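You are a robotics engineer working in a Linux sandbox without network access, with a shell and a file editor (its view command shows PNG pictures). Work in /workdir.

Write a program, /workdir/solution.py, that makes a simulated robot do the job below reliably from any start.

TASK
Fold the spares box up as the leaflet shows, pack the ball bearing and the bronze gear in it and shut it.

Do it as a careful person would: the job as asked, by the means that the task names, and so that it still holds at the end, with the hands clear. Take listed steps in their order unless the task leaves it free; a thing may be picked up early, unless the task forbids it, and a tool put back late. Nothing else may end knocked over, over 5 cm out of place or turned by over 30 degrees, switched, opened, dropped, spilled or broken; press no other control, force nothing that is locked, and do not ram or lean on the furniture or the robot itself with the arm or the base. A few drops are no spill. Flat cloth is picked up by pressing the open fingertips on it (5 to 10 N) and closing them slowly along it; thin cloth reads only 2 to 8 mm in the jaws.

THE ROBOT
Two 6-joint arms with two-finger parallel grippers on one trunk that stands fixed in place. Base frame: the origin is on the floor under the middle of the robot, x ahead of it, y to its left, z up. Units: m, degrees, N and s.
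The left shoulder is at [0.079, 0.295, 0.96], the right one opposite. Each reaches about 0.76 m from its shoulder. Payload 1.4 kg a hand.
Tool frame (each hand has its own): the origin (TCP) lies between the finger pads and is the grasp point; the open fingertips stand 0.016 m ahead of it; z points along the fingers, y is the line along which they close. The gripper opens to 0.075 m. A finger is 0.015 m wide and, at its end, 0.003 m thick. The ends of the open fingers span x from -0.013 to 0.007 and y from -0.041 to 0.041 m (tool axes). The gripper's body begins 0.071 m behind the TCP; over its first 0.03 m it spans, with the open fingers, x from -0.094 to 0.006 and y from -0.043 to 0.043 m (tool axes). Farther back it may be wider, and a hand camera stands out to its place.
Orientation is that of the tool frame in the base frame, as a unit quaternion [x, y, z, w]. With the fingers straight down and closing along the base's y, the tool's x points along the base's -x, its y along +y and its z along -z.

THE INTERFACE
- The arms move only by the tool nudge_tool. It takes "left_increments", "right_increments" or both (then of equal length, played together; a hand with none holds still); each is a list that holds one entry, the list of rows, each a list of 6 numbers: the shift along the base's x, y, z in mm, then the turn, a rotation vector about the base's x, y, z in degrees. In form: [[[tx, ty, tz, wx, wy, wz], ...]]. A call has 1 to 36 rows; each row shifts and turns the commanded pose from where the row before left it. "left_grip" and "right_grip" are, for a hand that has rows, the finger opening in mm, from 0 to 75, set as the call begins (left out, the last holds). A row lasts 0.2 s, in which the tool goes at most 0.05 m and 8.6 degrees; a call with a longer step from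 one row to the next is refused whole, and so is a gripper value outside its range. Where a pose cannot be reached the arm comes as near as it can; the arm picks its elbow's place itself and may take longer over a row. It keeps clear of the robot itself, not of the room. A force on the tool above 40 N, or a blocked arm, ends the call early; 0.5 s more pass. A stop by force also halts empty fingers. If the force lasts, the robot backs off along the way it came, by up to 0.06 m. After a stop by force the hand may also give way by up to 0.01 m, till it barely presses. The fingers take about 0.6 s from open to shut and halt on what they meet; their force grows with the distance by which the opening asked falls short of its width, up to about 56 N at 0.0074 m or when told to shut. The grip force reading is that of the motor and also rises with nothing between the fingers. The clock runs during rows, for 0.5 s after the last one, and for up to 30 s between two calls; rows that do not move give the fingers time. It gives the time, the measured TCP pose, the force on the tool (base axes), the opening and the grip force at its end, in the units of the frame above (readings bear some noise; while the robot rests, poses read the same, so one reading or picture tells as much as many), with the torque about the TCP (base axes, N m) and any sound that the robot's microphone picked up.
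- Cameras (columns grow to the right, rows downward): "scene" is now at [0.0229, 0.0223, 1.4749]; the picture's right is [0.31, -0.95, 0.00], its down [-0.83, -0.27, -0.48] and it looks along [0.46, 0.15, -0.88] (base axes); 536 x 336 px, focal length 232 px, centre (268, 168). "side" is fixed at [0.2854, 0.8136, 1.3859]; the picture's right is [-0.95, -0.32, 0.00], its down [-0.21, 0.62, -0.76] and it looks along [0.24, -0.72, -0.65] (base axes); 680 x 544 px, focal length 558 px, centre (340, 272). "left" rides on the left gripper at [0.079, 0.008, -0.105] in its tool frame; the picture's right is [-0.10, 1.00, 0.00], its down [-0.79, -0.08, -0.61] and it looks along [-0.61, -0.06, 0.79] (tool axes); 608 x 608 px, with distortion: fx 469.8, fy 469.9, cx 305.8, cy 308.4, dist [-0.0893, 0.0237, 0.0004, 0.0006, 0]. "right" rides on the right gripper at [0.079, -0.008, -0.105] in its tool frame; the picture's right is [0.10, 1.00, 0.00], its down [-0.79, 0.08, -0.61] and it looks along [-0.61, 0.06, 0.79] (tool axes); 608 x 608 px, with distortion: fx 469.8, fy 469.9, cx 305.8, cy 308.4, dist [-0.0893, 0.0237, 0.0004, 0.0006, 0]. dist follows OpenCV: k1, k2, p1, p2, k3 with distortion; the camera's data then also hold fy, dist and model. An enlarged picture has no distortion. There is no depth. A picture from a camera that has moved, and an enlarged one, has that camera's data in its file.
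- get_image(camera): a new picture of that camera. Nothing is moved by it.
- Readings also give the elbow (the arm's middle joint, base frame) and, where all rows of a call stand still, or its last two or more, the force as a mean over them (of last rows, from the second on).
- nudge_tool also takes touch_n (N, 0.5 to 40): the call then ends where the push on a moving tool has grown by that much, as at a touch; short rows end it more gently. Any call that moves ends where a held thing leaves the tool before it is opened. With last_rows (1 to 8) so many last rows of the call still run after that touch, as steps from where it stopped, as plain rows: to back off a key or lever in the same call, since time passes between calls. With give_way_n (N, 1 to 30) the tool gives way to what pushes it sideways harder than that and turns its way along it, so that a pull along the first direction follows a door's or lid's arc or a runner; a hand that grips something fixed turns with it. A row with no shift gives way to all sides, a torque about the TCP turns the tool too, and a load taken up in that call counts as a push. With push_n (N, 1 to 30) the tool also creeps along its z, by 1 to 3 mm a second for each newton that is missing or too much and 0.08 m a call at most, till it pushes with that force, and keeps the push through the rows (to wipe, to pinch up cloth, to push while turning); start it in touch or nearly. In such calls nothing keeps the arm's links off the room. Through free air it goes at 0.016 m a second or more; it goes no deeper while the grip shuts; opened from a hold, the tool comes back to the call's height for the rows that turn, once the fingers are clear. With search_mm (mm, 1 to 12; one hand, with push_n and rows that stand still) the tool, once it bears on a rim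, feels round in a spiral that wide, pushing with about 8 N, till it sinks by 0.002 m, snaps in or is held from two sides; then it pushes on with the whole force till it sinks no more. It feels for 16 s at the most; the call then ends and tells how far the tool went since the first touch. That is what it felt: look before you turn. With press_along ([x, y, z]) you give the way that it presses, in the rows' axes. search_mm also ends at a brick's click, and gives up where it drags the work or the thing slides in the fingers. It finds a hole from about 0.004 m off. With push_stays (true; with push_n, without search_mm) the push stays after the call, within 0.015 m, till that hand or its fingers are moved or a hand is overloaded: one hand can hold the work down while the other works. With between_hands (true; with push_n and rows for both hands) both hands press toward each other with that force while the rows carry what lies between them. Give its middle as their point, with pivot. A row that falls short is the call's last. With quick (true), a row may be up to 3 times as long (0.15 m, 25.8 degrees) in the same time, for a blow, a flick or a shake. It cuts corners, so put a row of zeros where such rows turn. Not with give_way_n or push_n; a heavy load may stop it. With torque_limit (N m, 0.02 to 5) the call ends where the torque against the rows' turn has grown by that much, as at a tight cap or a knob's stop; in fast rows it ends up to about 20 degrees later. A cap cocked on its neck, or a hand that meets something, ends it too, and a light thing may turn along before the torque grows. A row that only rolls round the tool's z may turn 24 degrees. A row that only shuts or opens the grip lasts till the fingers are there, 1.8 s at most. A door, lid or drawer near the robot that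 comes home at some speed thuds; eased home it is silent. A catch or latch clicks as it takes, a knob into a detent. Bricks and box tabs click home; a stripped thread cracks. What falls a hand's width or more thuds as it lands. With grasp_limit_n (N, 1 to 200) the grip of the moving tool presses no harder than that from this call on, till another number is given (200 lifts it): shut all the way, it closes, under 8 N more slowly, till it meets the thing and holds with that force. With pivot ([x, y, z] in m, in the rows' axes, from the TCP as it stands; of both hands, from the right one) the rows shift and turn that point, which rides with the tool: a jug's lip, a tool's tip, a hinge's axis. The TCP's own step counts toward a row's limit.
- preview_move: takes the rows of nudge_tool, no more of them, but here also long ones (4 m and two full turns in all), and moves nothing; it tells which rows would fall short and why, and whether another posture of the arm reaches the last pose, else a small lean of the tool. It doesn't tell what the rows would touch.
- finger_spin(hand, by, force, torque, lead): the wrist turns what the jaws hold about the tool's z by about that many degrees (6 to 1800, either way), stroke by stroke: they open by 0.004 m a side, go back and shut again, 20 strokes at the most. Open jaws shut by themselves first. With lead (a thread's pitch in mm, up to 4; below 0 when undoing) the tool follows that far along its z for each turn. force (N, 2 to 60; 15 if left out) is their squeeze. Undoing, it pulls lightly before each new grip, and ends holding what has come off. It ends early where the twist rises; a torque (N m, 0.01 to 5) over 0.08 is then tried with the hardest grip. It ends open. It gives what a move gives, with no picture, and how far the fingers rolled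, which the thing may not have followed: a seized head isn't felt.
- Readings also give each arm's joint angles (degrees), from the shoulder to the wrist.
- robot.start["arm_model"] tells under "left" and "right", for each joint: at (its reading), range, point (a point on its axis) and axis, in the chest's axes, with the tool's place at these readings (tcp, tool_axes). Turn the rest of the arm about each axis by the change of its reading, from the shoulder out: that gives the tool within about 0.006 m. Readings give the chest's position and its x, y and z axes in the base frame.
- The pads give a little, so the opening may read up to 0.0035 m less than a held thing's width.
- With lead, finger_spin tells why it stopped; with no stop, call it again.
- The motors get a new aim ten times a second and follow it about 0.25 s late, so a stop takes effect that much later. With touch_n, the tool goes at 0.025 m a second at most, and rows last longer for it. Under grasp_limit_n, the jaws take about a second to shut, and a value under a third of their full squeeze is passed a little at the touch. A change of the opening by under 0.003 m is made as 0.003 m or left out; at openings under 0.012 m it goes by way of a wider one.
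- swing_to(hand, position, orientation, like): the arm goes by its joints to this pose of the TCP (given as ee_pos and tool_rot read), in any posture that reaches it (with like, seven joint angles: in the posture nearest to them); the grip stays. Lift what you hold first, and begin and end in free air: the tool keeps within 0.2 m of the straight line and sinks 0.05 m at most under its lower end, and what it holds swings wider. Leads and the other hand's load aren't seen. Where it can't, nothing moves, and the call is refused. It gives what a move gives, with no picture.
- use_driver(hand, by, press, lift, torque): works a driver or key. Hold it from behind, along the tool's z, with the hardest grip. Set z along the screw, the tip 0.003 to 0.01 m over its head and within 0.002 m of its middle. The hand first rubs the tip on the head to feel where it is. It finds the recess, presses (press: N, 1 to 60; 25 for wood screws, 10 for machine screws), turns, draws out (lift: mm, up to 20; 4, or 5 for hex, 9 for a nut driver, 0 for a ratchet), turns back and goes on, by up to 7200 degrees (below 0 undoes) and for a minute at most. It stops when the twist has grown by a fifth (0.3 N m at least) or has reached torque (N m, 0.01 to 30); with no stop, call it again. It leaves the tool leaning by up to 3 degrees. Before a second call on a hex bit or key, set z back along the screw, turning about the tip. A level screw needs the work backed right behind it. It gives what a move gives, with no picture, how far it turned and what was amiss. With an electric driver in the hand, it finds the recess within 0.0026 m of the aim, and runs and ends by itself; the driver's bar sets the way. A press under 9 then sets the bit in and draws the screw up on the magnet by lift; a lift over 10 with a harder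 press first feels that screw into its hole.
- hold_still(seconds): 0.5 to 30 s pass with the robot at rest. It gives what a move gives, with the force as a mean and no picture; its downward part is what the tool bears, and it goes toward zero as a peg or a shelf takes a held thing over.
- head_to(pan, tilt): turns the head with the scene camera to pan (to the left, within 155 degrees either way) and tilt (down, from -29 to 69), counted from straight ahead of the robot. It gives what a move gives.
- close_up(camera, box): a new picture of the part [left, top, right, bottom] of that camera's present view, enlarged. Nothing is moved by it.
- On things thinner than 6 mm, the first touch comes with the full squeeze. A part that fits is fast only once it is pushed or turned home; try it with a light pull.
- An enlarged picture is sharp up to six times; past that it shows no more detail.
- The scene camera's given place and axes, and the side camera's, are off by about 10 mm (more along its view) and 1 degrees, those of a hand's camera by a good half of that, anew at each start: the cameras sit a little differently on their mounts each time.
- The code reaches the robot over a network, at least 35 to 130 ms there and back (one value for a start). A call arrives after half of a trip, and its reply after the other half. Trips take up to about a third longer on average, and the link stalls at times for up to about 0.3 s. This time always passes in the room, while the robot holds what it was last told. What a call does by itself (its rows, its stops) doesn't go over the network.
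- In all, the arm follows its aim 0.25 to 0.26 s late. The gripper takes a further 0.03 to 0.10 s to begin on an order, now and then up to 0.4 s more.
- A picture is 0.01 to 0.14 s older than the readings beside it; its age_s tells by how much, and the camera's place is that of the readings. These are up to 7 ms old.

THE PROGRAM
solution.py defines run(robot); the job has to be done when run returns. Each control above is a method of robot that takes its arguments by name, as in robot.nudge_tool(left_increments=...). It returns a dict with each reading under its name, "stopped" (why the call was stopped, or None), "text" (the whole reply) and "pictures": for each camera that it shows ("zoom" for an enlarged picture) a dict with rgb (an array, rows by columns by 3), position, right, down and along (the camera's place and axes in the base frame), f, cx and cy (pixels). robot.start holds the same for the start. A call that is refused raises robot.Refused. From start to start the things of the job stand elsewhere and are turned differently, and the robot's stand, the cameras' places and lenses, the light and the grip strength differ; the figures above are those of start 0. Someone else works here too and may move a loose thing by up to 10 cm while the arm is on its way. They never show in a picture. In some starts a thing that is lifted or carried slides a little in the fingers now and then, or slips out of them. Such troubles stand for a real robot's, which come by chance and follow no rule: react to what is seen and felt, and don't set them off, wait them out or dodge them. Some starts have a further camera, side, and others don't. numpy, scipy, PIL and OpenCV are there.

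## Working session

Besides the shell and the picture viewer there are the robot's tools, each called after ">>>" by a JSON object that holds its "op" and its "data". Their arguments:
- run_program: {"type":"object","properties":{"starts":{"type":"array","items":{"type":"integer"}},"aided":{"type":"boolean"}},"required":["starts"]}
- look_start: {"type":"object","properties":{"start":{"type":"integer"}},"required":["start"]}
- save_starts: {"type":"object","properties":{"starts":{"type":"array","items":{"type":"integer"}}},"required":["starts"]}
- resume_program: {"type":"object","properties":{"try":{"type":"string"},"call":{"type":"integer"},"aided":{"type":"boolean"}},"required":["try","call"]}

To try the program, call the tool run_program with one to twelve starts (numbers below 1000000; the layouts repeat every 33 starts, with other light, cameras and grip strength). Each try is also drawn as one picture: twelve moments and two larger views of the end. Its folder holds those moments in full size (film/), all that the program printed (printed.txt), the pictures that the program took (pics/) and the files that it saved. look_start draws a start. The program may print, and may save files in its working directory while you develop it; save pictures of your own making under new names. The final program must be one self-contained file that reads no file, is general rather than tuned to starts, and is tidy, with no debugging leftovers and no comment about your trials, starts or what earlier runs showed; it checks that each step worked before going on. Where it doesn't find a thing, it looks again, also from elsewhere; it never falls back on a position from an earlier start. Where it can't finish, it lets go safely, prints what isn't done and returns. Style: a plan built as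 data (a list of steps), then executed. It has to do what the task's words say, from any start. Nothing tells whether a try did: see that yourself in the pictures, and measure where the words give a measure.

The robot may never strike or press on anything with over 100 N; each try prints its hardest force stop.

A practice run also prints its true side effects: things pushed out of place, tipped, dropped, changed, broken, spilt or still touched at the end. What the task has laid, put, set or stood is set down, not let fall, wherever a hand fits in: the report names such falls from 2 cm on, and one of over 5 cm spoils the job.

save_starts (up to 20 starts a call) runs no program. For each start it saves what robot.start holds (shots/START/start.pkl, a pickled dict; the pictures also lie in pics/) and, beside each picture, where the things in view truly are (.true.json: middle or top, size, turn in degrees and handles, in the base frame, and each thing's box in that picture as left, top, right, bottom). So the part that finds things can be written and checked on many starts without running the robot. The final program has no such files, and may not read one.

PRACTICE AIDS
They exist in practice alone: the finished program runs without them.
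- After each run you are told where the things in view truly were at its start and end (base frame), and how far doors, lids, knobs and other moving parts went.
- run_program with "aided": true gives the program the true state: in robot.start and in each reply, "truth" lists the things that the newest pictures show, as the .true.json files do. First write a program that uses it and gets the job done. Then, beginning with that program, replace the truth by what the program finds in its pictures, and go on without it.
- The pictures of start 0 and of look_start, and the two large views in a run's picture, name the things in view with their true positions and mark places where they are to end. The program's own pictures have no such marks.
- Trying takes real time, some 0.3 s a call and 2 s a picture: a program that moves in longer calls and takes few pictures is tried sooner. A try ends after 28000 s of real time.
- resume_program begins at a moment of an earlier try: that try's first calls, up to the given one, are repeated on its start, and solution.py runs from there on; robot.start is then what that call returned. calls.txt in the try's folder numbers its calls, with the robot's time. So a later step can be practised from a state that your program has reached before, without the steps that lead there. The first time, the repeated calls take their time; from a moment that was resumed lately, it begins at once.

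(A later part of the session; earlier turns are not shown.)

```bash
cd /workdir; for s in 78 35; do echo "--- $s"; grep -v "^     f[01]" runs/095_start$s/log.txt | cut -c1-210 | sed -n '/bend the wall top/,$p' | sed 's/RBE [0-9]*\/[0-9]*?* LBE [0-9]*\/[0-9]*?* //'; done
```

```text
--- 78
 504 1097 w1314 == bend the wall top
 504 1097 w1314   > pinch TOP 0.78 L hd  23 lean 18 az -92 38
 521 1130 w1350    box (403 34 205) d(17.2 10.5 -1.1) RS 70/73 LS 87/85 RFE 92/92 LFE 95/95 TOP 1/7 ag 0.59 1.5s
 521 1130 w1350   > pinch TOP 0.78 L hd  22 lean 18 az -93 38
 539 1164 w1391    box (406 30 204) d(17.4 10.6 -1.1) RS 70/73 LS 89/87 RFE 92/92 LFE 95/95 TOP 1/9! ag 0.60 1.6s
 539 1164 w1391   > pinch TOP 0.77 L hd  22 lean 18 az -93 38
 557 1198 w1428    box (406 29 204) d(17.2 10.6 -1.1) RS 70/73 LS 89/87 RFE 92/92 LFE 95/94 TOP 1/8 ag 0.60 1.4s
 557 1198 w1430    place 0.78 (400 -35 155) 2s
 557 1198 w1430   > pinch TOP 0.64 L hd  22 lean 16 az -97 33
 575 1233 w1470    box (407 28 204) d(16.9 10.5 -0.9) RS 70/73 LS 88/87 RFE 92/92 LFE 95/95 TOP 6/12 ag 0.59 1.6s
 575 1233 w1470 NOT DONE bend the wall top
 575 1233 w1470 == roll the front wall over the ears
 575 1233 w1470 == set the right side upright
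 575 1233 w1471   > fold RS 97 1 1.01 R hd -58 lean 24 az-120 | hd -60 lean  0 az-180
 599 1285 w1533    box (407 28 204) d(16.9 10.5 -0.9) RS 88/91 LS 89/87 RFE 92/92 LFE 95/95 TOP 6/12 ag 0.60 1.6s
 599 1285 w1534   > roll  1.02 L hd  22 lean 17 az  93 | hd -76 lean 24 az -60
 665 1374 w1673    box (408 28 204) d(17.6 9.6 -0.9) RS 88/91 LS 89/87 RFE 90/92 LFE 92/95 FW 52/52 TOP 81/55! IW -25/2! ag 0.57 2.2s
 665 1374 w1673   > roll  1.02 L hd  23 lean  9 az  73 | hd -76 lean 24 az -60
   ## STOPPED stopped in row 4 (left hand): the held thing left the tool; the commanded pose is now the measured one
   ## heard: click, click
 718 1450 w1787    box (408 29 204) d(17.1 9.5 -0.9) ag 0.59 1.6s
 718 1450 w1787 == fold the right lid wing
 718 1450 w1787    place 1.17 (482 140 155) 0s
 718 1450 w1787   > slide  1.28 L hd -99 lean  1 az 171 
 728 1474 w1815    box (479 140 155) d(18.1 8.3 -0.9) ag 0.59 0.5s
 728 1474 w1815   > pinch RW 1.17 R hd  62 lean 23 az -46 52
 746 1508 w1849    box (479 140 155) d(18.3 7.8 -1.1) RW 5/9 ag 0.63 0.8s
 746 1508 w1849   > pinch RW 1.17 R hd  62 lean 23 az -46 52
 764 1542 w1881    box (479 140 155) d(18.2 7.9 -0.8) RW 25/29 ag 0.63 0.8s
 764 1542 w1883   > fold RW 22 1.02 L hd -78 lean 24 az 150 | hd -75 lean 12 az -60
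 789 1618 w1975    box (479 140 155) d(18.8 8.0 -1.1) RW 62/62 ag 0.63 1.0s
 789 1618 w1976   > fold RW 22 0.99 L hd-106 lean 24 az 150 | hd -75 lean  0 az-180
 813 1692 w2069    box (479 140 155) d(18.6 7.9 -0.9) RW 94/95 ag 0.62 0.8s
 813 1692 w2069 == fold the left lid wing
 813 1692 w2069   > pinch LW 1.17 R hd  66 lean 22 az 165 52
 830 1726 w2105    box (479 141 155) d(18.3 7.9 -0.8) RW 93/95 LW 8/9 ag 0.63 1.0s
 830 1726 w2105   > pinch LW 1.17 R hd  66 lean 22 az 165 52
 850 1765 w2146    box (479 141 155) d(18.3 8.0 -0.6) RW 92/95 LW 20/28 ag 0.63 1.0s
 850 1765 w2147   > fold LW 22 1.02 R hd -42 lean 24 az -90 | hd  15 lean 12 az  90
 871 1832 w2222    box (479 141 155) d(18.6 8.0 -0.8) RW 93/95 LW 98/95 ag 0.64 1.2s
 871 1832 w2222 == fold the lid flap
 871 1832 w2222   > pinch FLAP 0.94 L hd -23 lean 19 az  90 44
 896 1875 w2260    box (480 142 155) d(18.4 7.9 -0.9) RW 93/95 LW 97/95 ag 0.64 1.2s
 896 1875 w2260   > pinch FLAP 0.94 L hd -23 lean 19 az  90 44
 913 1908 w2292    box (480 142 155) d(18.5 7.4 -1.0) RW 94/95 LW 97/95 ag 0.63 1.1s
 913 1908 w2292   > pinch FLAP 0.77 L hd -23 lean 19 az  90 44
   settle miss [ 351.3 -114.8   18.4] goal [ 342.4 -101.2    6.5] force [-0.5 -0.1 -0.8] tip [ 0.3 -0.8 -3.6]
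 921 1922 w2303    TROUBLE something is in the way of the left hand [('pinch', 1438), ('lift_edge', 1419), ('_', 2392), ('settle', 566)]
 929 1936 w2318    box (480 143 155) d(18.4 8.0 -0.8) RW 93/95 LW 97/95 ag 0.63 1.2s
 929 1936 w2319   > fold FLAP 1 1.02 R hd -72 lean 24 az-120 | hd  60 lean  0 az-180
 952 1988 w2383    box (480 143 155) d(18.3 8.0 -0.8) RW 93/95 LW 98/95 ag 0.64 1.2s
 952 1988 w2383   > pinch FLAP 0.78 R hd -23 lean 17 az  94 38
 972 2025 w2423    box (481 145 155) d(18.7 8.0 -0.8) FLAP 2/11! RW 93/95 LW 98/95 ag 0.63 1.2s
 972 2025 w2423   > pinch FLAP 0.78 R hd -23 lean 17 az  94 38
 990 2060 w2461    box (481 145 155) d(18.6 8.1 -0.6) FLAP 10/21! RW 92/95 LW 98/95 ag 0.64 1.1s
 990 2060 w2461   > pinch FLAP 0.78 R hd -23 lean 17 az  94 38
   ## STOPPED stopped in row 3 (right hand): the held thing left the tool; the commanded pose is now the measured one
1010 2096 w2500    box (480 144 155) d(18.8 8.7 -0.6) FLAP 21/30! RW 92/95 LW 99/95 ag 0.64 1.1s
1010 2096 w2500   > fold FLAP 1 1.02 R hd -76 lean 24 az -60 | hd  45 lean  0 az-180
1030 2143 w2562    box (480 144 155) d(18.8 8.7 -0.6) FLAP 48/51 RW 92/95 LW 98/95 ag 0.65 1.2s
1030 2143 w2562 == raise the back wall
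1030 2143 w2603    place 0.76 (475 105 192) 41s
1030 2143 w2603   > slide  1.28 L hd -90 lean  1 az-180 
1041 2195 w2646    box (473 104 193) d(18.0 8.1 -0.6) FLAP 47/51 RW 92/95 LW 97/95? ag 0.63 0.7s
1041 2195 w2647   > lift_lid  0.72 R hd  11 lean 32 az-162 | hd  30 lean  0 az-180
1061 2253 w2711    box (474 104 193) d(18.2 7.3 -1.3) BW 33/32? LID 2/0 FLAP 45/48 RW 92/95 LW 98/95? ag 0.60 1.7s
1061 2253 w2711 == pack the ball bearing
1061 2253 w2711   > act  0.79 R hd -15 lean 20 az 165 
1061 2253 w2711   > take ball bearing 0.79 R hd -15 lean 20 az 165 
1092 2307 w2765    things ring [452.  98.   3.] d[20. 10.  0.] gear [ 442. -387.    0.] d[ 9. 14.  0.]
1093 2307 w2767    box (476 133 195) d(18.4 7.7 -1.2) BW 32/31? FLAP 47/49 RW 94/95 LW 95/95? ag 0.61 0.8s
1093 2307 w2767 == pack the bronze gear
1093 2307 w2768    place 1.23 (415 35 192) 0s
1093 2307 w2768   > slide  1.28 L hd -77 lean  1 az-167 
1104 2330 w2790    box (416 35 193) d(16.3 9.3 -1.1) BW 31/31 FLAP 48/49 RW 94/95 LW 96/95 ag 0.59 0.9s
1107 2338 w2794    things ring [390.   0.   3.] d[18. 10.  0.] gear [ 442. -388.    0.] d[ 9. 13.  0.]
1107 2338 w2795   > act  0.70 R hd  15 lean 30 az-165 
1107 2338 w2795   > take bronze gear 0.70 R hd  15 lean 30 az-165 
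   ## heard: thud
1148 2400 w2853    TROUBLE the ball bearing cannot be seen [('act', 2117), ('_', 2352), ('find_things', 1935)]
1164 2422 w2870    box (717 -5 185) TILT 89 RBE -13/87?! LBE 94/93? BW 0/54?! LID 0/5? FLAP 48/54? RW 10/95?! LW 96/95? ag 0.32 2.9s
Traceback (most recent call last):
  File "solution.py", line 2424, in run
    if not execute(bench,step) and step.needed: break
           ~~~~~~~^^^^^^^^^^^^
  File "solution.py", line 2399, in execute
    r=_execute(bench,step,*a)
  File "solution.py", line 2186, in execute
    bench.look(before.folded(move.angles))
    ~~~~~~~~~~^^^^^^^^^^^^^^^^^^^^^^^^^^^^
  File "solution.py", line 2332, in <lambda>
    setattr(cls,name,lambda s,*a,**k: f(old,s,*a,**k)); return f
                                      ~^^^^^^^^^^^^^^
  File "solution.py", line 2344, in _
    try: old(s,expected,*a,**k)
         ~~~^^^^^^^^^^^^^^^^^^^
  File "solution.py", line 1894, in look
    raise Failed("the box cannot be made out")
<run_path>.Failed: the box cannot be made out

1165 2422 w2871 box [66, 337, -662] 73.0 tilt 89 RS 89? LS 89? RBE 87? LBE 93? RFE 90? LFE 90? FW 89? TOP 92? IW 87? BW 54? LID 5? FLAP 54? RW 95? LW 95?
wall 18:40:26
--- 35
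 382  878 w1098 == bend the wall top
 382  878 w1102    place 0.78 (400 35 230) 4s
 382  878 w1102   > pinch TOP 0.64 L hd  23 lean 16 az -96 33
   ## STOPPED stopped in row 1 (left hand): the held thing left the tool; the commanded pose is now the measured one
 403  918 w1146    box (401 30 205) d(15.4 -8.4 -0.1) RS 70/71? LS 73/73? RFE 88/90 LFE 92/93 TOP 0/2 ag 0.59 1.5s
 403  918 w1146   > pinch TOP 0.78 L hd  23 lean 18 az -92 38
 423  955 w1187    box (402 28 205) d(15.7 -8.9 -0.1) RS 70/71? LS 83/82? RFE 88/90 LFE 92/93 TOP 1/6 ag 0.58 1.6s
 423  955 w1187   > pinch TOP 0.78 L hd  23 lean 18 az -93 38
 443  992 w1229    box (405 24 205) d(16.0 -8.9 -0.0) RS 70/71? LS 88/86? RFE 87/90 LFE 92/93 TOP 1/7 IW 0/4 ag 0.59 1.5s
 443  992 w1231    place 0.78 (400 -35 155) 2s
 443  992 w1231   > pinch TOP 0.64 L hd  23 lean 16 az -97 33
 462 1029 w1272    box (405 23 204) d(16.1 -8.9 -0.2) RS 70/71? LS 88/86? RFE 87/90 LFE 92/93 TOP 4/9 IW 0/5 ag 0.58 1.6s
 462 1029 w1272 NOT DONE bend the wall top
 462 1029 w1272 == roll the front wall over the ears
 462 1029 w1272 == set the right side upright
 462 1029 w1274   > fold RS 97 1 1.02 R hd 138 lean 24 az -90 | hd -74 lean 12 az  60
 480 1077 w1328    box (405 24 204) d(16.1 -8.2 -0.0) RS 86/88? LS 88/86? RFE 87/90 LFE 92/93 TOP 4/9 IW 0/5 ag 0.58 1.6s
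 480 1077 w1328   > roll  1.02 L hd  23 lean 17 az  93 | hd -60 lean 24 az -60
 544 1163 w1459    box (406 22 204) d(16.6 -9.0 -0.2) RS 86/88? LS 88/86? RFE 84/90 LFE 87/93 FW 50/52 TOP 38/54! IW 30/9! ag 0.55 2.1s
 544 1163 w1459   > roll  1.17 L hd  24 lean  7 az 114 | hd -44 lean 24 az -60
   ## STOPPED stopped in row 3 (left hand): the force on the tool passed its limit at 40 N (the readings are from after the stop); the commanded pose is now the measured one
 577 1203 w1521    TROUBLE a move was stopped: stopped in row 3 (left hand): the force on the tool passed its limit at 40 N (the readings are from after the stop); the commanded pose is now the measured one [('
 587 1220 w1546    box (405 22 204) d(16.1 -8.8 -0.2) RS 86/88? LS 88/86? RFE 84/90 LFE 89/93 FW 50/52 TOP 38/54! IW 30/8! ag 0.56 2.2s
 587 1220 w1549    place 0.98 (400 35 230) 3s
 587 1220 w1550   > slide  1.28 L hd -49 lean  4 az-139 
 601 1250 w1582    box (399 32 230) d(17.0 -8.8 -0.2) RS 84/86 LS 88/86 RFE 84/90 LFE 90/93 FW 48/52 TOP 39/54! IW 30/8! ag 0.51 1.1s
 601 1250 w1583   > roll  0.94 L hd  49 lean  9 az  99 | hd -15 lean 12 az-120
   ## STOPPED stopped in row 3 (left hand): the force on the tool passed its limit at 41 N (the readings are from after the stop); the commanded pose is now the measured one
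 631 1287 w1642    TROUBLE a move was stopped: stopped in row 3 (left hand): the force on the tool passed its limit at 41 N (the readings are from after the stop); the commanded pose is now the measured one [('
 641 1305 w1666    box (399 32 230) d(17.8 -9.0 -0.3) RS 86/88? LS 88/86 RFE 80/91! LFE 90/93 FW 48/52 TOP 39/54! IW 30/8! ag 0.54 2.2s
 641 1305 w1667   > roll  0.91 L hd-130 lean  7 az 140 | hd  84 lean 36 az -60
   ## STOPPED stopped in row 2 (left hand): the force on the tool passed its limit at 41 N (the readings are from after the stop); the commanded pose is now the measured one
 671 1345 w1729    TROUBLE a move was stopped: stopped in row 2 (left hand): the force on the tool passed its limit at 41 N (the readings are from after the stop); the commanded pose is now the measured one [('
 681 1366 w1755    box (399 32 229) d(17.4 -9.0 -0.2) RS 86/88 LS 89/86 RFE 80/90! LFE 90/91 FW 48/52 TOP 39/54! IW 31/8! ag 0.54 2.2s
 681 1366 w1755   > roll  0.71 L hd  49 lean  9 az  99 | hd  16 lean 12 az -30
   ## STOPPED stopped in row 3 (left hand): the force on the tool passed its limit at 41 N (the readings are from after the stop); the commanded pose is now the measured one
 713 1407 w1816    TROUBLE a move was stopped: stopped in row 3 (left hand): the force on the tool passed its limit at 41 N (the readings are from after the stop); the commanded pose is now the measured one [('
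 723 1424 w1836    box (399 31 230) d(17.5 -9.1 -0.0) RS 86/88 LS 89/86 RFE 80/91! LFE 91/93 FW 48/52 TOP 39/54! IW 31/8! ag 0.54 2.2s
 723 1424 w1841    place 1.10 (400 -35 180) 4s
 723 1424 w1841   > slide  1.28 L hd -73 lean  4 az-163 
 733 1453 w1867    box (400 -34 180) d(15.3 -9.9 -0.2) RS 85/86? LS 87/86? RFE 87/90? LFE 91/93? FW 50/52? TOP 36/54! IW 31/8! ag 0.52 1.1s
 733 1453 w1867   > roll  1.18 L hd   0 lean  7 az  90 | hd -58 lean 24 az -90
   ## STOPPED stopped in row 4 (left hand): the held thing left the tool; the commanded pose is now the measured one
   ## heard: click, click
 785 1527 w1983    box (399 -33 180) d(14.4 -8.6 0.0) ag 0.64 1.7s
 785 1527 w1983 == fold the right lid wing
 785 1527 w1983    place 1.17 (482 140 155) 0s
 785 1527 w1983   > slide  1.28 L hd-107 lean  1 az 163 
 795 1552 w2013    box (481 140 155) d(14.7 -9.4 -0.1) ag 0.57 0.5s
 795 1552 w2013   > pinch RW 1.17 R hd  63 lean 22 az -36 52
 812 1585 w2052    box (481 140 155) d(14.6 -9.5 0.0) RW 7/14? ag 0.62 0.8s
 812 1585 w2052   > pinch RW 1.17 R hd  64 lean 22 az -36 52
 830 1621 w2092    box (486 139 155) d(14.9 -9.4 0.0) RW 29/33? ag 0.62 0.8s
 830 1621 w2093   > fold RW 22 0.95 L hd-138 lean 24 az  90 | hd  15 lean 12 az -60
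 852 1696 w2184    box (487 139 155) d(15.3 -9.4 -0.1) RW 66/67? ag 0.62 0.9s
 852 1696 w2189    place 1.07 (318 210 205) 3s
 852 1696 w2189   > slide  1.28 L hd -82 lean  1 az-172 
 862 1723 w2217    box (319 207 206) d(15.2 -10.2 0.2) RW 68/67? ag 0.57 0.6s
 862 1723 w2217   > fold RW 22 1.07 R hd 150 lean 12 az-120 | hd  76 lean 12 az  30
 880 1796 w2302    box (318 207 206) d(15.2 -10.1 0.3) RW 96/98? ag 0.60 0.9s
 880 1796 w2302 == fold the left lid wing
 880 1796 w2302   > pinch LW 1.17 L hd -66 lean 22 az-165 52
 897 1831 w2345    box (318 207 206) d(15.2 -10.4 0.4) RW 96/98? LW 10/10? ag 0.60 1.0s
 897 1831 w2345   > pinch LW 1.17 L hd -66 lean 22 az-165 52
 914 1867 w2388    box (319 207 206) d(15.7 -10.1 0.5) RW 96/98? LW 20/25? ag 0.60 1.0s
 914 1867 w2389   > fold LW 22 0.95 L hd  76 lean 24 az  60 | hd  91 lean 12 az-150
 939 1942 w2480    box (320 207 205) d(15.3 -10.0 0.1) RW 97/98? LW 96/95? ag 0.61 1.1s
 939 1942 w2480 == fold the lid flap
 939 1942 w2480   > pinch FLAP 0.88 R hd  28 lean 19 az 140 44
 956 1976 w2516    box (320 204 206) d(15.5 -10.3 0.1) FLAP 13/13? RW 97/98? LW 96/95? ag 0.62 1.1s
 956 1976 w2516   > pinch FLAP 0.88 R hd  28 lean 19 az 141 44
 974 2012 w2564    box (320 202 206) d(15.0 -9.8 0.3) FLAP 20/27? RW 97/98? LW 96/94? ag 0.62 1.1s
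 974 2012 w2565   > fold FLAP 1 1.02 R hd -60 lean 24 az-150 | hd  -0 lean  0 az-180
 994 2058 w2628    box (320 202 206) d(15.6 -10.1 0.1) FLAP 50/50? RW 97/98? LW 96/94? ag 0.63 1.2s
 994 2058 w2628 == raise the back wall
 994 2058 w2667    place 0.80 (475 105 192) 39s
 994 2058 w2667   > slide  1.28 L hd -73 lean  1 az-163 
1004 2110 w2702    box (472 109 193) d(15.5 -9.8 0.4) FLAP 45/50 RW 96/98 LW 96/94? ag 0.55 0.7s
1004 2110 w2740    place 0.58 (415 35 168) 37s
1004 2110 w2740   > lift_lid  0.58 R hd  10 lean 25 az-155 | hd  -0 lean  0 az-180
1022 2193 w2816    box (471 109 192) d(15.6 -9.4 -0.4) BW 33/31? FLAP 45/46 RW 96/98 LW 96/94? ag 0.62 1.6s
1022 2193 w2816 == pack the ball bearing
1022 2193 w2822    place 0.98 (445 35 168) 6s
1022 2193 w2822   > slide  1.28 L hd -94 lean  1 az 176 
1032 2222 w2841    box (449 35 167) d(14.6 -9.2 -0.5) BW 32/30? LID -2/-0 FLAP 47/46 RW 96/98 LW 94/94 ag 0.60 0.9s
1032 2222 w2841   > act  0.98 R hd 105 lean  0 az-180 
1032 2222 w2841   > take ball bearing 0.98 R hd 105 lean  0 az-180 
   ## STOPPED stopped in row 10 (right hand): the held thing left the tool; the commanded pose is now the measured one
1044 2243 w2856    TROUBLE a move was stopped: stopped in row 10 (right hand): the held thing left the tool; the commanded pose is now the measured one [('take', 1803)]
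1056 2262 w2869    things ring [ 309. -309.    0.] d[15. -6.  0.] gear [ 473. -387.    0.] d[14. -7.  0.]
1057 2262 w2870    box (457 49 162) d(15.3 -8.8 -0.4) BW 30/31? FLAP 48/46 RW 96/98 LW 94/94 ag 0.63 0.8s
1057 2262 w2871   > act  0.76 R hd  30 lean 20 az-150 
1057 2262 w2871   > take ball bearing 0.76 R hd  30 lean 20 az-150 
1085 2316 w2913    things ring [428.  56.   3.] d[17. -8.  0.] gear [ 473. -388.    0.] d[14. -8.  0.]
1086 2316 w2915    box (455 64 164) d(14.9 -9.0 -0.4) BW 29/30? FLAP 48/46 RW 97/98 LW 94/94 ag 0.62 0.8s
1086 2316 w2915 == pack the bronze gear
1086 2316 w2915   > act  0.81 R hd  -0 lean 30 az-180 
1086 2316 w2915   > take bronze gear 0.81 R hd  -0 lean 30 az-180 
1116 2368 w2969    things ring [432. 312.   0.] d[18. -8. -3.] gear [490.  69.   3.] d[ 16. -10.   3.]
1121 2374 w2975    box (460 315 155) d(15.1 -10.5 -0.4) BW 30/27 LID -5/-2 FLAP 48/47 RW 96/98 LW 97/95 ag 0.56 1.9s
1121 2374 w2976    place 1.33 (370 35 192) 0s
1121 2374 w2976    place 1.33 (370 35 192) 0s
1121 2374 w2977    place 1.33 (370 35 192) 0s
1121 2374 w2977   > act  0.36 L hd -15 lean 20 az 165 
1121 2374 w2977   > take bronze gear 0.36 L hd -15 lean 20 az 165 
1123 2379 w2981    TROUBLE the bronze gear is not where it was [('take', 1793)]
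1135 2398 w2994    things ring [432. 312.   3.] d[18. -8.  0.] gear [490.  70.   0.] d[16. -9.  0.]
1136 2398 w2996    box (460 315 155) d(15.6 -10.0 -0.4) BW 29/27 LID -4/-2 FLAP 48/47 RW 96/98 LW 97/95 ag 0.54 0.8s
1136 2398 w2996    place 1.33 (370 35 192) 0s
1136 2398 w2997    place 1.33 (370 35 192) 0s
1136 2398 w2997    place 1.33 (370 35 192) 0s
1136 2398 w2997   > act  0.36 L hd -15 lean 20 az 165 
1136 2398 w2997   > take bronze gear 0.36 L hd -15 lean 20 az 165 
1138 2404 w3001    TROUBLE the bronze gear is not where it was [('take', 1793)]
1150 2422 w3014    things ring [431. 311.   3.] d[17. -9.  0.] gear [490.  70.   0.] d[16. -9.  0.]
1151 2422 w3015    box (460 315 155) d(15.6 -10.0 -0.4) BW 29/27 LID -4/-2 FLAP 48/47 RW 96/98 LW 97/95 ag 0.53 0.8s
1151 2422 w3016    place 1.33 (370 35 192) 0s
1151 2422 w3016    place 1.33 (370 35 192) 0s
1151 2422 w3017    place 1.33 (370 35 192) 0s
1151 2422 w3017   > act  0.35 L hd -15 lean 20 az 165 
1151 2422 w3017   > take bronze gear 0.35 L hd -15 lean 20 az 165 
1153 2428 w3022    TROUBLE the bronze gear is not where it was [('take', 1793)]
1165 2447 w3038    things ring [431. 311.   3.] d[17. -9.  0.] gear [490.  70.   0.] d[16. -9.  0.]
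1166 2447 w3040    box (460 316 156) d(15.5 -9.9 -0.2) BW 29/27 LID -4/-2 FLAP 48/47 RW 95/98 LW 97/95 ag 0.53 0.8s
1166 2447 w3040    place 1.33 (370 35 192) 0s
1166 2447 w3041    place 1.33 (370 35 192) 0s
1166 2447 w3041    place 1.33 (370 35 192) 0s
1166 2447 w3041   > act  0.33 L hd -15 lean 20 az 165 
1166 2447 w3041   > take bronze gear 0.33 L hd -15 lean 20 az 165 
1168 2453 w3046    TROUBLE the bronze gear is not where it was [('take', 1793)]
1180 2471 w3061    things ring [431. 312.   3.] d[17. -8.  0.] gear [490.  70.   0.] d[16. -9.  0.]
1181 2471 w3063    box (460 315 155) d(15.6 -10.0 -0.4) BW 29/27 LID -4/-2 FLAP 48/47 RW 96/98 LW 97/95 ag 0.54 0.8s
1181 2471 w3063 NOT DONE pack the bronze gear
1182 2471 w3064 box [445, 325, 1] 156.0 RS 90 LS 89 RBE 91 LBE 98 RFE 90? LFE 90? FW 89 TOP 88 IW 91 BW 27 LID -2 FLAP 47 RW 98 LW 95
wall 18:43:39
```

```bash
cd /workdir; for s in 40 51; do echo "--- $s"; grep -v "^     f[01]" runs/095_start$s/log.txt | cut -c1-210 | sed -n '/bend the wall top/,$p' | sed 's/RBE [0-9]*\/[0-9]*?* LBE [0-9]*\/[0-9]*?* //'; done
```

```text
--- 40
 469 1081 w1321 == bend the wall top
 469 1081 w1321   > pinch TOP 0.78 L hd  23 lean 18 az -92 38
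 493 1123 w1367    box (406 30 204) d(0.7 10.1 -0.3) RS 73/75 LS 82/82 RFE 92/92 LFE 92/92 TOP 4/2 IW 0/5 ag 0.57 1.5s
 493 1123 w1367   > pinch TOP 0.78 L hd  22 lean 18 az -93 38
 514 1160 w1410    box (407 29 204) d(0.7 10.4 -0.4) RS 73/75 LS 86/86 RFE 92/92 LFE 92/92 TOP 12/2! IW 0/14! ag 0.57 1.5s
 514 1160 w1410 == roll the front wall over the ears
 514 1160 w1410 == set the right side upright
 514 1160 w1411   > fold RS 97 1 1.02 R hd -58 lean 24 az-120 | hd -75 lean  0 az-180
 532 1204 w1462    box (407 29 204) d(0.6 10.4 -0.4) RS 84/85 LS 86/86 RFE 92/92 LFE 92/91 TOP 12/2! IW 0/14! ag 0.61 1.6s
 532 1204 w1463   > fold RS 97 1 1.02 R hd -58 lean 24 az-120 | hd -75 lean  0 az-180
 549 1246 w1511    box (407 29 204) d(1.1 10.3 -0.5) RS 84/85 LS 87/86 RFE 92/92 LFE 92/91 TOP 10/3 IW 0/14! ag 0.61 1.5s
 549 1246 w1511 NOT DONE set the right side upright
 549 1246 w1511   > roll  1.01 L hd  22 lean 17 az  93 | hd -76 lean 24 az -60
 602 1319 w1632    box (407 30 204) d(1.0 10.9 -0.5) RS 84/85 LS 87/86 RFE 90/89 LFE 90/89 FW 54/52 TOP 61/51! IW 54/64! ag 0.60 2.1s
 602 1319 w1632 == set the right side upright
 602 1319 w1633   > fold RS 97 1 0.98 R hd -58 lean 24 az-120 | hd -75 lean 12 az 120
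 616 1358 w1679    box (407 30 204) d(0.8 10.9 -0.4) RS 84/85 LS 86/86 RFE 90/89 LFE 90/89 FW 54/52 TOP 60/51! IW 55/64! ag 0.62 1.9s
 616 1358 w1680   > fold RS 97 1 1.02 R hd 122 lean 24 az-120 | hd -60 lean 12 az 120
 631 1401 w1729    box (407 30 204) d(0.8 10.8 -0.4) RS 84/85 LS 86/86 RFE 90/89 LFE 90/89 FW 54/51 TOP 60/51! IW 55/64! ag 0.62 1.9s
 631 1401 w1729 NOT DONE set the right side upright
 631 1401 w1729   > roll  1.11 L hd  22 lean 13 az  85 | hd -60 lean 24 az -60
   ## heard: click, click
 682 1471 w1838    box (407 28 204) d(0.9 9.8 -0.3) TOP 92/86 IW 86/93 ag 0.63 1.7s
 682 1471 w1838 == fold the right lid wing
 682 1471 w1838    place 1.17 (482 140 155) 0s
 682 1471 w1838   > slide  1.28 L hd -99 lean  1 az 171 
 692 1495 w1863    box (481 141 155) d(2.0 9.4 -0.5) TOP 92/86 IW 86/93 ag 0.60 0.5s
 692 1495 w1863   > pinch RW 1.17 R hd  64 lean 22 az -35 52
 713 1531 w1899    box (480 140 155) d(1.9 9.0 -0.7) TOP 92/86 IW 86/93 RW 2/5 ag 0.64 0.8s
 713 1531 w1899   > pinch RW 1.01 R hd  62 lean 23 az -46 52
 732 1567 w1940    box (480 140 155) d(1.7 8.7 -0.5) TOP 92/86 IW 86/93 RW 11/16 ag 0.64 0.8s
 732 1567 w1940   > pinch RW 1.01 R hd  62 lean 23 az -46 52
   ## STOPPED stopped in row 6 (right hand): the held thing left the tool; the commanded pose is now the measured one
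 751 1600 w1979    box (479 140 155) d(1.4 8.9 -0.4) TOP 92/86 IW 86/93 RW 16/20 ag 0.64 0.9s
 751 1600 w1981   > fold RW 22 0.86 L hd-126 lean 36 az  90 | hd  15 lean  0 az-180
 783 1686 w2096    box (481 139 154) d(1.5 8.8 -0.4) TOP 92/86 IW 86/93 RW 19/22 ag 0.63 0.9s
 783 1686 w2096   > pinch RW 1.01 R hd  61 lean 23 az -46 52
 804 1725 w2137    box (480 139 154) d(2.1 9.0 -0.6) TOP 92/86 IW 86/93 RW 36/37 ag 0.64 0.9s
 804 1725 w2138   > fold RW 22 0.87 L hd -78 lean 36 az 120 | hd -76 lean 12 az -30
 828 1798 w2226    box (480 139 154) d(2.0 9.2 -0.5) TOP 92/86 IW 86/93 RW 58/58 ag 0.64 1.0s
 828 1798 w2226   > pinch RW 1.01 R hd  61 lean 23 az -47 52
 843 1829 w2257    box (479 139 153) d(2.2 9.0 -0.9) TOP 92/86 IW 86/93 RW 60/58 ag 0.64 0.9s
 843 1829 w2258   > fold RW 22 0.89 L hd-108 lean 24 az 120 | hd  15 lean 12 az -60
 869 1903 w2347    box (479 138 153) d(2.0 8.8 -0.7) TOP 92/86 IW 86/93 RW 58/58 ag 0.64 1.0s
 869 1903 w2347   > pinch RW 0.80 R hd  60 lean 23 az -47 52
 884 1933 w2378    box (477 138 153) d(2.0 9.3 -0.5) TOP 92/86 IW 86/93 RW 57/58 ag 0.64 0.9s
 884 1933 w2380   > fold RW 22 0.87 L hd -90 lean 36 az  90 | hd  15 lean 12 az -90
 909 2008 w2470    box (477 138 153) d(1.7 8.9 -0.7) TOP 92/86 IW 86/93 RW 68/67 ag 0.64 0.9s
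 909 2008 w2470   > fold RW 22 1.02 L hd-138 lean 24 az  90 | hd -76 lean 12 az -30
 929 2082 w2562    box (477 138 153) d(1.5 9.0 -0.3) TOP 92/86 IW 86/93 RW 95/96 ag 0.63 0.9s
 929 2082 w2562 == fold the left lid wing
 929 2082 w2562   > pinch LW 1.17 R hd  63 lean 22 az 153 52
 949 2120 w2606    box (478 138 153) d(1.9 8.8 -0.3) TOP 92/86 IW 86/93 RW 95/96 LW 15/18 ag 0.63 0.9s
 949 2120 w2606   > pinch LW 1.17 R hd  63 lean 22 az 153 52
   ## STOPPED stopped in row 6 (right hand): the held thing left the tool; the commanded pose is now the measured one
 969 2156 w2645    box (477 138 153) d(1.4 8.7 -0.4) TOP 92/86 IW 86/94 RW 96/96 LW 23/22 ag 0.63 1.0s
 969 2156 w2645   > fold LW 22 1.02 R hd -28 lean 24 az -90 | hd   1 lean 12 az 120
 992 2224 w2710    box (478 139 153) d(1.9 9.2 -0.2) TOP 92/86 IW 86/94 RW 94/96 LW 99/96 ag 0.62 1.2s
 992 2224 w2710 == fold the lid flap
 992 2224 w2710   > pinch FLAP 0.94 L hd -24 lean 19 az  88 44
1016 2268 w2748    box (478 140 153) d(1.9 9.2 -0.1) TOP 92/86 IW 86/94 FLAP 4/16! RW 94/96 LW 99/96 ag 0.64 1.2s
1016 2268 w2748   > pinch FLAP 0.94 L hd -24 lean 19 az  88 44
   ## STOPPED stopped in row 2 (left hand): the held thing left the tool; the commanded pose is now the measured one
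1033 2299 w2773    box (477 140 154) d(2.0 8.6 -0.4) TOP 92/86 IW 86/94 FLAP 3/12! RW 94/96 LW 98/96 ag 0.63 1.2s
1033 2299 w2773   > pinch FLAP 0.94 L hd -24 lean 19 az  89 44
   ## STOPPED stopped in row 2 (left hand): the held thing left the tool; the commanded pose is now the measured one
1048 2328 w2797    box (477 143 154) d(1.3 8.7 -0.2) TOP 92/86 IW 86/94 FLAP 4/11 RW 95/96 LW 98/96 ag 0.64 1.2s
1048 2328 w2798   > fold FLAP 1 1.18 R hd -75 lean 12 az -60 | hd  -0 lean  0 az-180
1073 2380 w2842    box (478 144 154) d(1.7 9.4 -0.3) TOP 92/86 IW 86/94 FLAP 55/56 RW 95/96 LW 98/96 ag 0.64 1.3s
1073 2380 w2842 == raise the back wall
1073 2380 w2845    place 0.89 (415 35 192) 2s
1073 2380 w2845   > slide  1.28 L hd -90 lean  1 az 180 
1085 2408 w2865    box (418 36 193) d(0.7 10.4 -0.4) TOP 92/85 IW 86/94 FLAP 53/56 RW 95/96 LW 98/96 ag 0.63 0.7s
1085 2408 w2867   > lift_lid  0.94 R hd  14 lean 32 az-171 | hd  60 lean  0 az-180
1103 2464 w2917    box (419 34 192) d(1.0 9.1 -1.0) TOP 92/85 IW 86/94 BW 35/33 FLAP 53/54 RW 95/96 LW 98/96 ag 0.63 1.7s
1103 2464 w2917 == pack the ball bearing
1103 2464 w2918   > act  1.15 R hd   0 lean  0 az-180 
1103 2464 w2918   > take ball bearing 1.15 R hd   0 lean  0 az-180 
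   ## STOPPED stopped in row 4 (right hand): the held thing left the tool; the commanded pose is now the measured one
1111 2478 w2928    TROUBLE a move was stopped: stopped in row 4 (right hand): the held thing left the tool; the commanded pose is now the measured one [('take', 1801)]
1123 2497 w2941    things ring [ 373. -387.    0.] d[-3. 14.  0.] gear [ 465. -383.    0.] d[-3. 14.  0.]
1124 2497 w2942    box (419 34 193) d(0.7 9.0 -0.6) TOP 92/85 IW 86/94 BW 35/33 FLAP 55/54 RW 95/96 LW 98/96 ag 0.66 0.8s
1124 2497 w2943   > act  0.71 R hd   0 lean  0 az-180 
1124 2497 w2943   > take ball bearing 0.71 R hd   0 lean  0 az-180 
1151 2546 w2986    things ring [392.  25.   3.] d[ 1. 10.  3.] gear [ 465. -383.    0.] d[-3. 14.  0.]
1156 2552 w2992    box (479 315 188) d(3.8 9.4 -0.4) TOP 92/85 IW 86/94 BW 35/34 FLAP 55/54 RW 94/96 LW 28/96! ag 0.59 2.0s
1156 2552 w2993   > act  0.81 L hd  15 lean 30 az-165 
QUIT
1157 2552 w2994 box [476, 306, 1] -172.0 RS 89 LS 89 RBE 97 LBE 90 RFE 90? LFE 90? FW 89 TOP 85 IW 94 BW 34 FLAP 54 RW 96 LW 96
wall 18:42:27
--- 51
 452  987 w1193 == bend the wall top
 452  987 w1193   > pinch TOP 0.78 L hd  23 lean 18 az -92 38
 470 1022 w1233    box (403 31 205) d(7.1 -8.1 0.3) RS 74/76 LS 85/85 RFE 90/94 LFE 89/91 TOP 1/6 ag 0.53 1.5s
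 470 1022 w1233   > pinch TOP 0.78 L hd  23 lean 18 az -92 38
 489 1056 w1275    box (405 30 204) d(7.3 -8.2 0.3) RS 74/76 LS 88/88 RFE 90/94 LFE 89/91 TOP 1/10! ag 0.52 1.5s
 489 1056 w1275   > pinch TOP 0.78 L hd  22 lean 18 az -93 38
 508 1091 w1313    box (406 29 204) d(7.4 -7.8 0.2) RS 74/76 LS 89/88 RFE 90/94 LFE 89/91 TOP 6/12 ag 0.53 1.6s
 508 1091 w1313   > pinch TOP 0.77 L hd  22 lean 18 az -93 38
   ## STOPPED stopped in row 6 (left hand): the held thing left the tool; the commanded pose is now the measured one
 528 1126 w1351    box (406 30 204) d(7.5 -7.8 0.2) RS 74/76 LS 89/88 RFE 90/94 LFE 89/90 TOP 7/13 ag 0.54 1.6s
 528 1126 w1351 NOT DONE bend the wall top
 528 1126 w1351 == roll the front wall over the ears
 528 1126 w1351 == set the right side upright
 528 1126 w1352   > fold RS 97 1 0.87 R hd 111 lean 36 az-120 | hd -90 lean 12 az  90
 544 1168 w1398    box (406 29 204) d(7.1 -8.2 0.2) RS 87/88 LS 88/88 RFE 90/94 LFE 89/90 TOP 7/12 ag 0.57 1.6s
 544 1168 w1398   > roll  1.17 L hd  24 lean 16 az 114 | hd -44 lean 24 az -60
   ## heard: click, click
 597 1238 w1506    box (406 29 204) d(7.4 -8.9 0.3) ag 0.58 1.6s
 597 1238 w1506 == fold the right lid wing
 597 1238 w1506    place 0.94 (482 140 155) 0s
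 597 1238 w1506   > slide  1.28 L hd -99 lean  1 az 171 
 607 1262 w1532    box (484 143 155) d(5.5 -8.3 0.2) ag 0.58 0.5s
 607 1262 w1532   > pinch RW 0.94 R hd  63 lean 19 az -50 44
 625 1295 w1574    box (484 145 156) d(6.3 -8.2 0.3) RW 12/19 ag 0.63 0.8s
 625 1295 w1574   > pinch RW 0.94 R hd  63 lean 19 az -49 44
 645 1331 w1617    box (483 145 156) d(5.9 -8.5 0.3) RW 28/32 ag 0.63 0.8s
 645 1331 w1618   > fold RW 22 0.98 L hd  58 lean 24 az  90 | hd  15 lean  0 az-180
 670 1408 w1721    box (489 145 155) d(5.7 -8.1 0.4) RW 66/68 ag 0.63 0.9s
 670 1408 w1722   > fold RW 22 1.02 L hd  14 lean 24 az  90 | hd -15 lean  0 az-180
 690 1473 w1798    box (490 145 154) d(6.5 -8.1 0.2) RW 97/100 ag 0.62 1.0s
 690 1473 w1798 == fold the left lid wing
 690 1473 w1798   > pinch LW 1.17 R hd  67 lean 23 az 175 52
 707 1505 w1835    box (489 145 154) d(6.2 -8.4 0.1) RW 98/99 LW 6/0 ag 0.63 1.0s
 707 1505 w1835   > pinch LW 1.17 R hd  67 lean 23 az 174 52
 722 1534 w1865    box (489 146 153) d(5.9 -8.4 0.1) RW 98/99 LW 6/0 ag 0.62 1.0s
 722 1534 w1865   > pinch LW 1.01 R hd  66 lean 23 az 174 52
 740 1570 w1902    box (487 148 153) d(6.0 -8.1 0.4) RW 96/99 LW 18/15 ag 0.62 1.0s
 740 1570 w1902   > fold LW 22 1.02 R hd -42 lean 24 az -90 | hd  45 lean 12 az 150
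 767 1646 w1997    box (486 148 153) d(5.7 -8.2 0.3) RW 97/99 LW 98/97 ag 0.62 1.2s
 767 1646 w1997 == fold the lid flap
 767 1646 w1997   > pinch FLAP 0.94 L hd -25 lean 19 az  88 44
 787 1684 w2041    box (488 150 153) d(6.3 -7.8 0.2) FLAP 8/17! RW 97/99 LW 98/97 ag 0.62 1.2s
 787 1684 w2041   > pinch FLAP 0.94 L hd -25 lean 19 az  88 44
 805 1720 w2081    box (487 150 153) d(6.4 -7.6 0.4) FLAP 24/30 RW 96/99 LW 99/97 ag 0.62 1.2s
 805 1720 w2082   > fold FLAP 1 1.08 R hd -59 lean 12 az-120 | hd -15 lean  0 az-180
 823 1762 w2133    box (487 150 153) d(5.9 -7.7 0.4) FLAP 50/50 RW 97/99 LW 98/97 ag 0.63 1.3s
 823 1762 w2133 == raise the back wall
 823 1762 w2176    place 0.84 (385 35 218) 42s
 823 1762 w2176   > slide  1.28 L hd -74 lean  1 az-164 
 833 1815 w2220    box (392 34 218) d(8.6 -9.2 0.5) FLAP 39/50! RW 97/99 LW 99/97? ag 0.58 0.8s
 833 1815 w2251    place 0.31 (415 -35 168) 31s
 833 1815 w2251   > slide  1.28 L hd -86 lean  1 az-176 
 843 1865 w2293    box (414 -31 168) d(6.6 -7.8 0.2) FLAP 43/50 RW 97/99 LW 97/97 ag 0.60 0.7s
 843 1865 w2324    place 0.50 (385 35 192) 30s
 843 1865 w2324   > lift_lid  0.37 R hd -16 lean 25 az-176 | hd -15 lean  0 az-180
 861 1946 w2415    box (413 -31 167) d(6.2 -7.8 -0.3) BW 33/31 LID 0/3 FLAP 41/40 RW 99/99 LW 96/97 ag 0.63 1.6s
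 861 1946 w2415 == pack the ball bearing
 861 1946 w2415   > act  1.00 R hd -15 lean 20 az 165 
 861 1946 w2415   > take ball bearing 1.00 R hd -15 lean 20 az 165 
 890 1998 w2481    things ring [383. -26.   3.] d[ 7. -8.  3.] gear [ 441. -385.    0.] d[ 9. -8.  0.]
 895 2003 w2488    box (431 183 135) d(4.6 -8.0 -0.2) BW 32/29 LID -2/2 FLAP 44/39 RW 98/99 LW 99/97? ag 0.49 1.8s
 895 2003 w2488    place 1.33 (490 70 192) 1s
 895 2003 w2489    place 1.33 (490 70 192) 1s
 895 2003 w2490    place 1.33 (490 70 192) 1s
 895 2003 w2490 NOT DONE pack the ball bearing
 896 2003 w2492 box [426, 191, 1] 135.0 RS 89 LS 89 RBE 92 LBE 98 RFE 90? LFE 90? FW 89 TOP 92 IW 87 BW 29 LID 2 FLAP 39 RW 99 LW 97
wall 18:34:06
```

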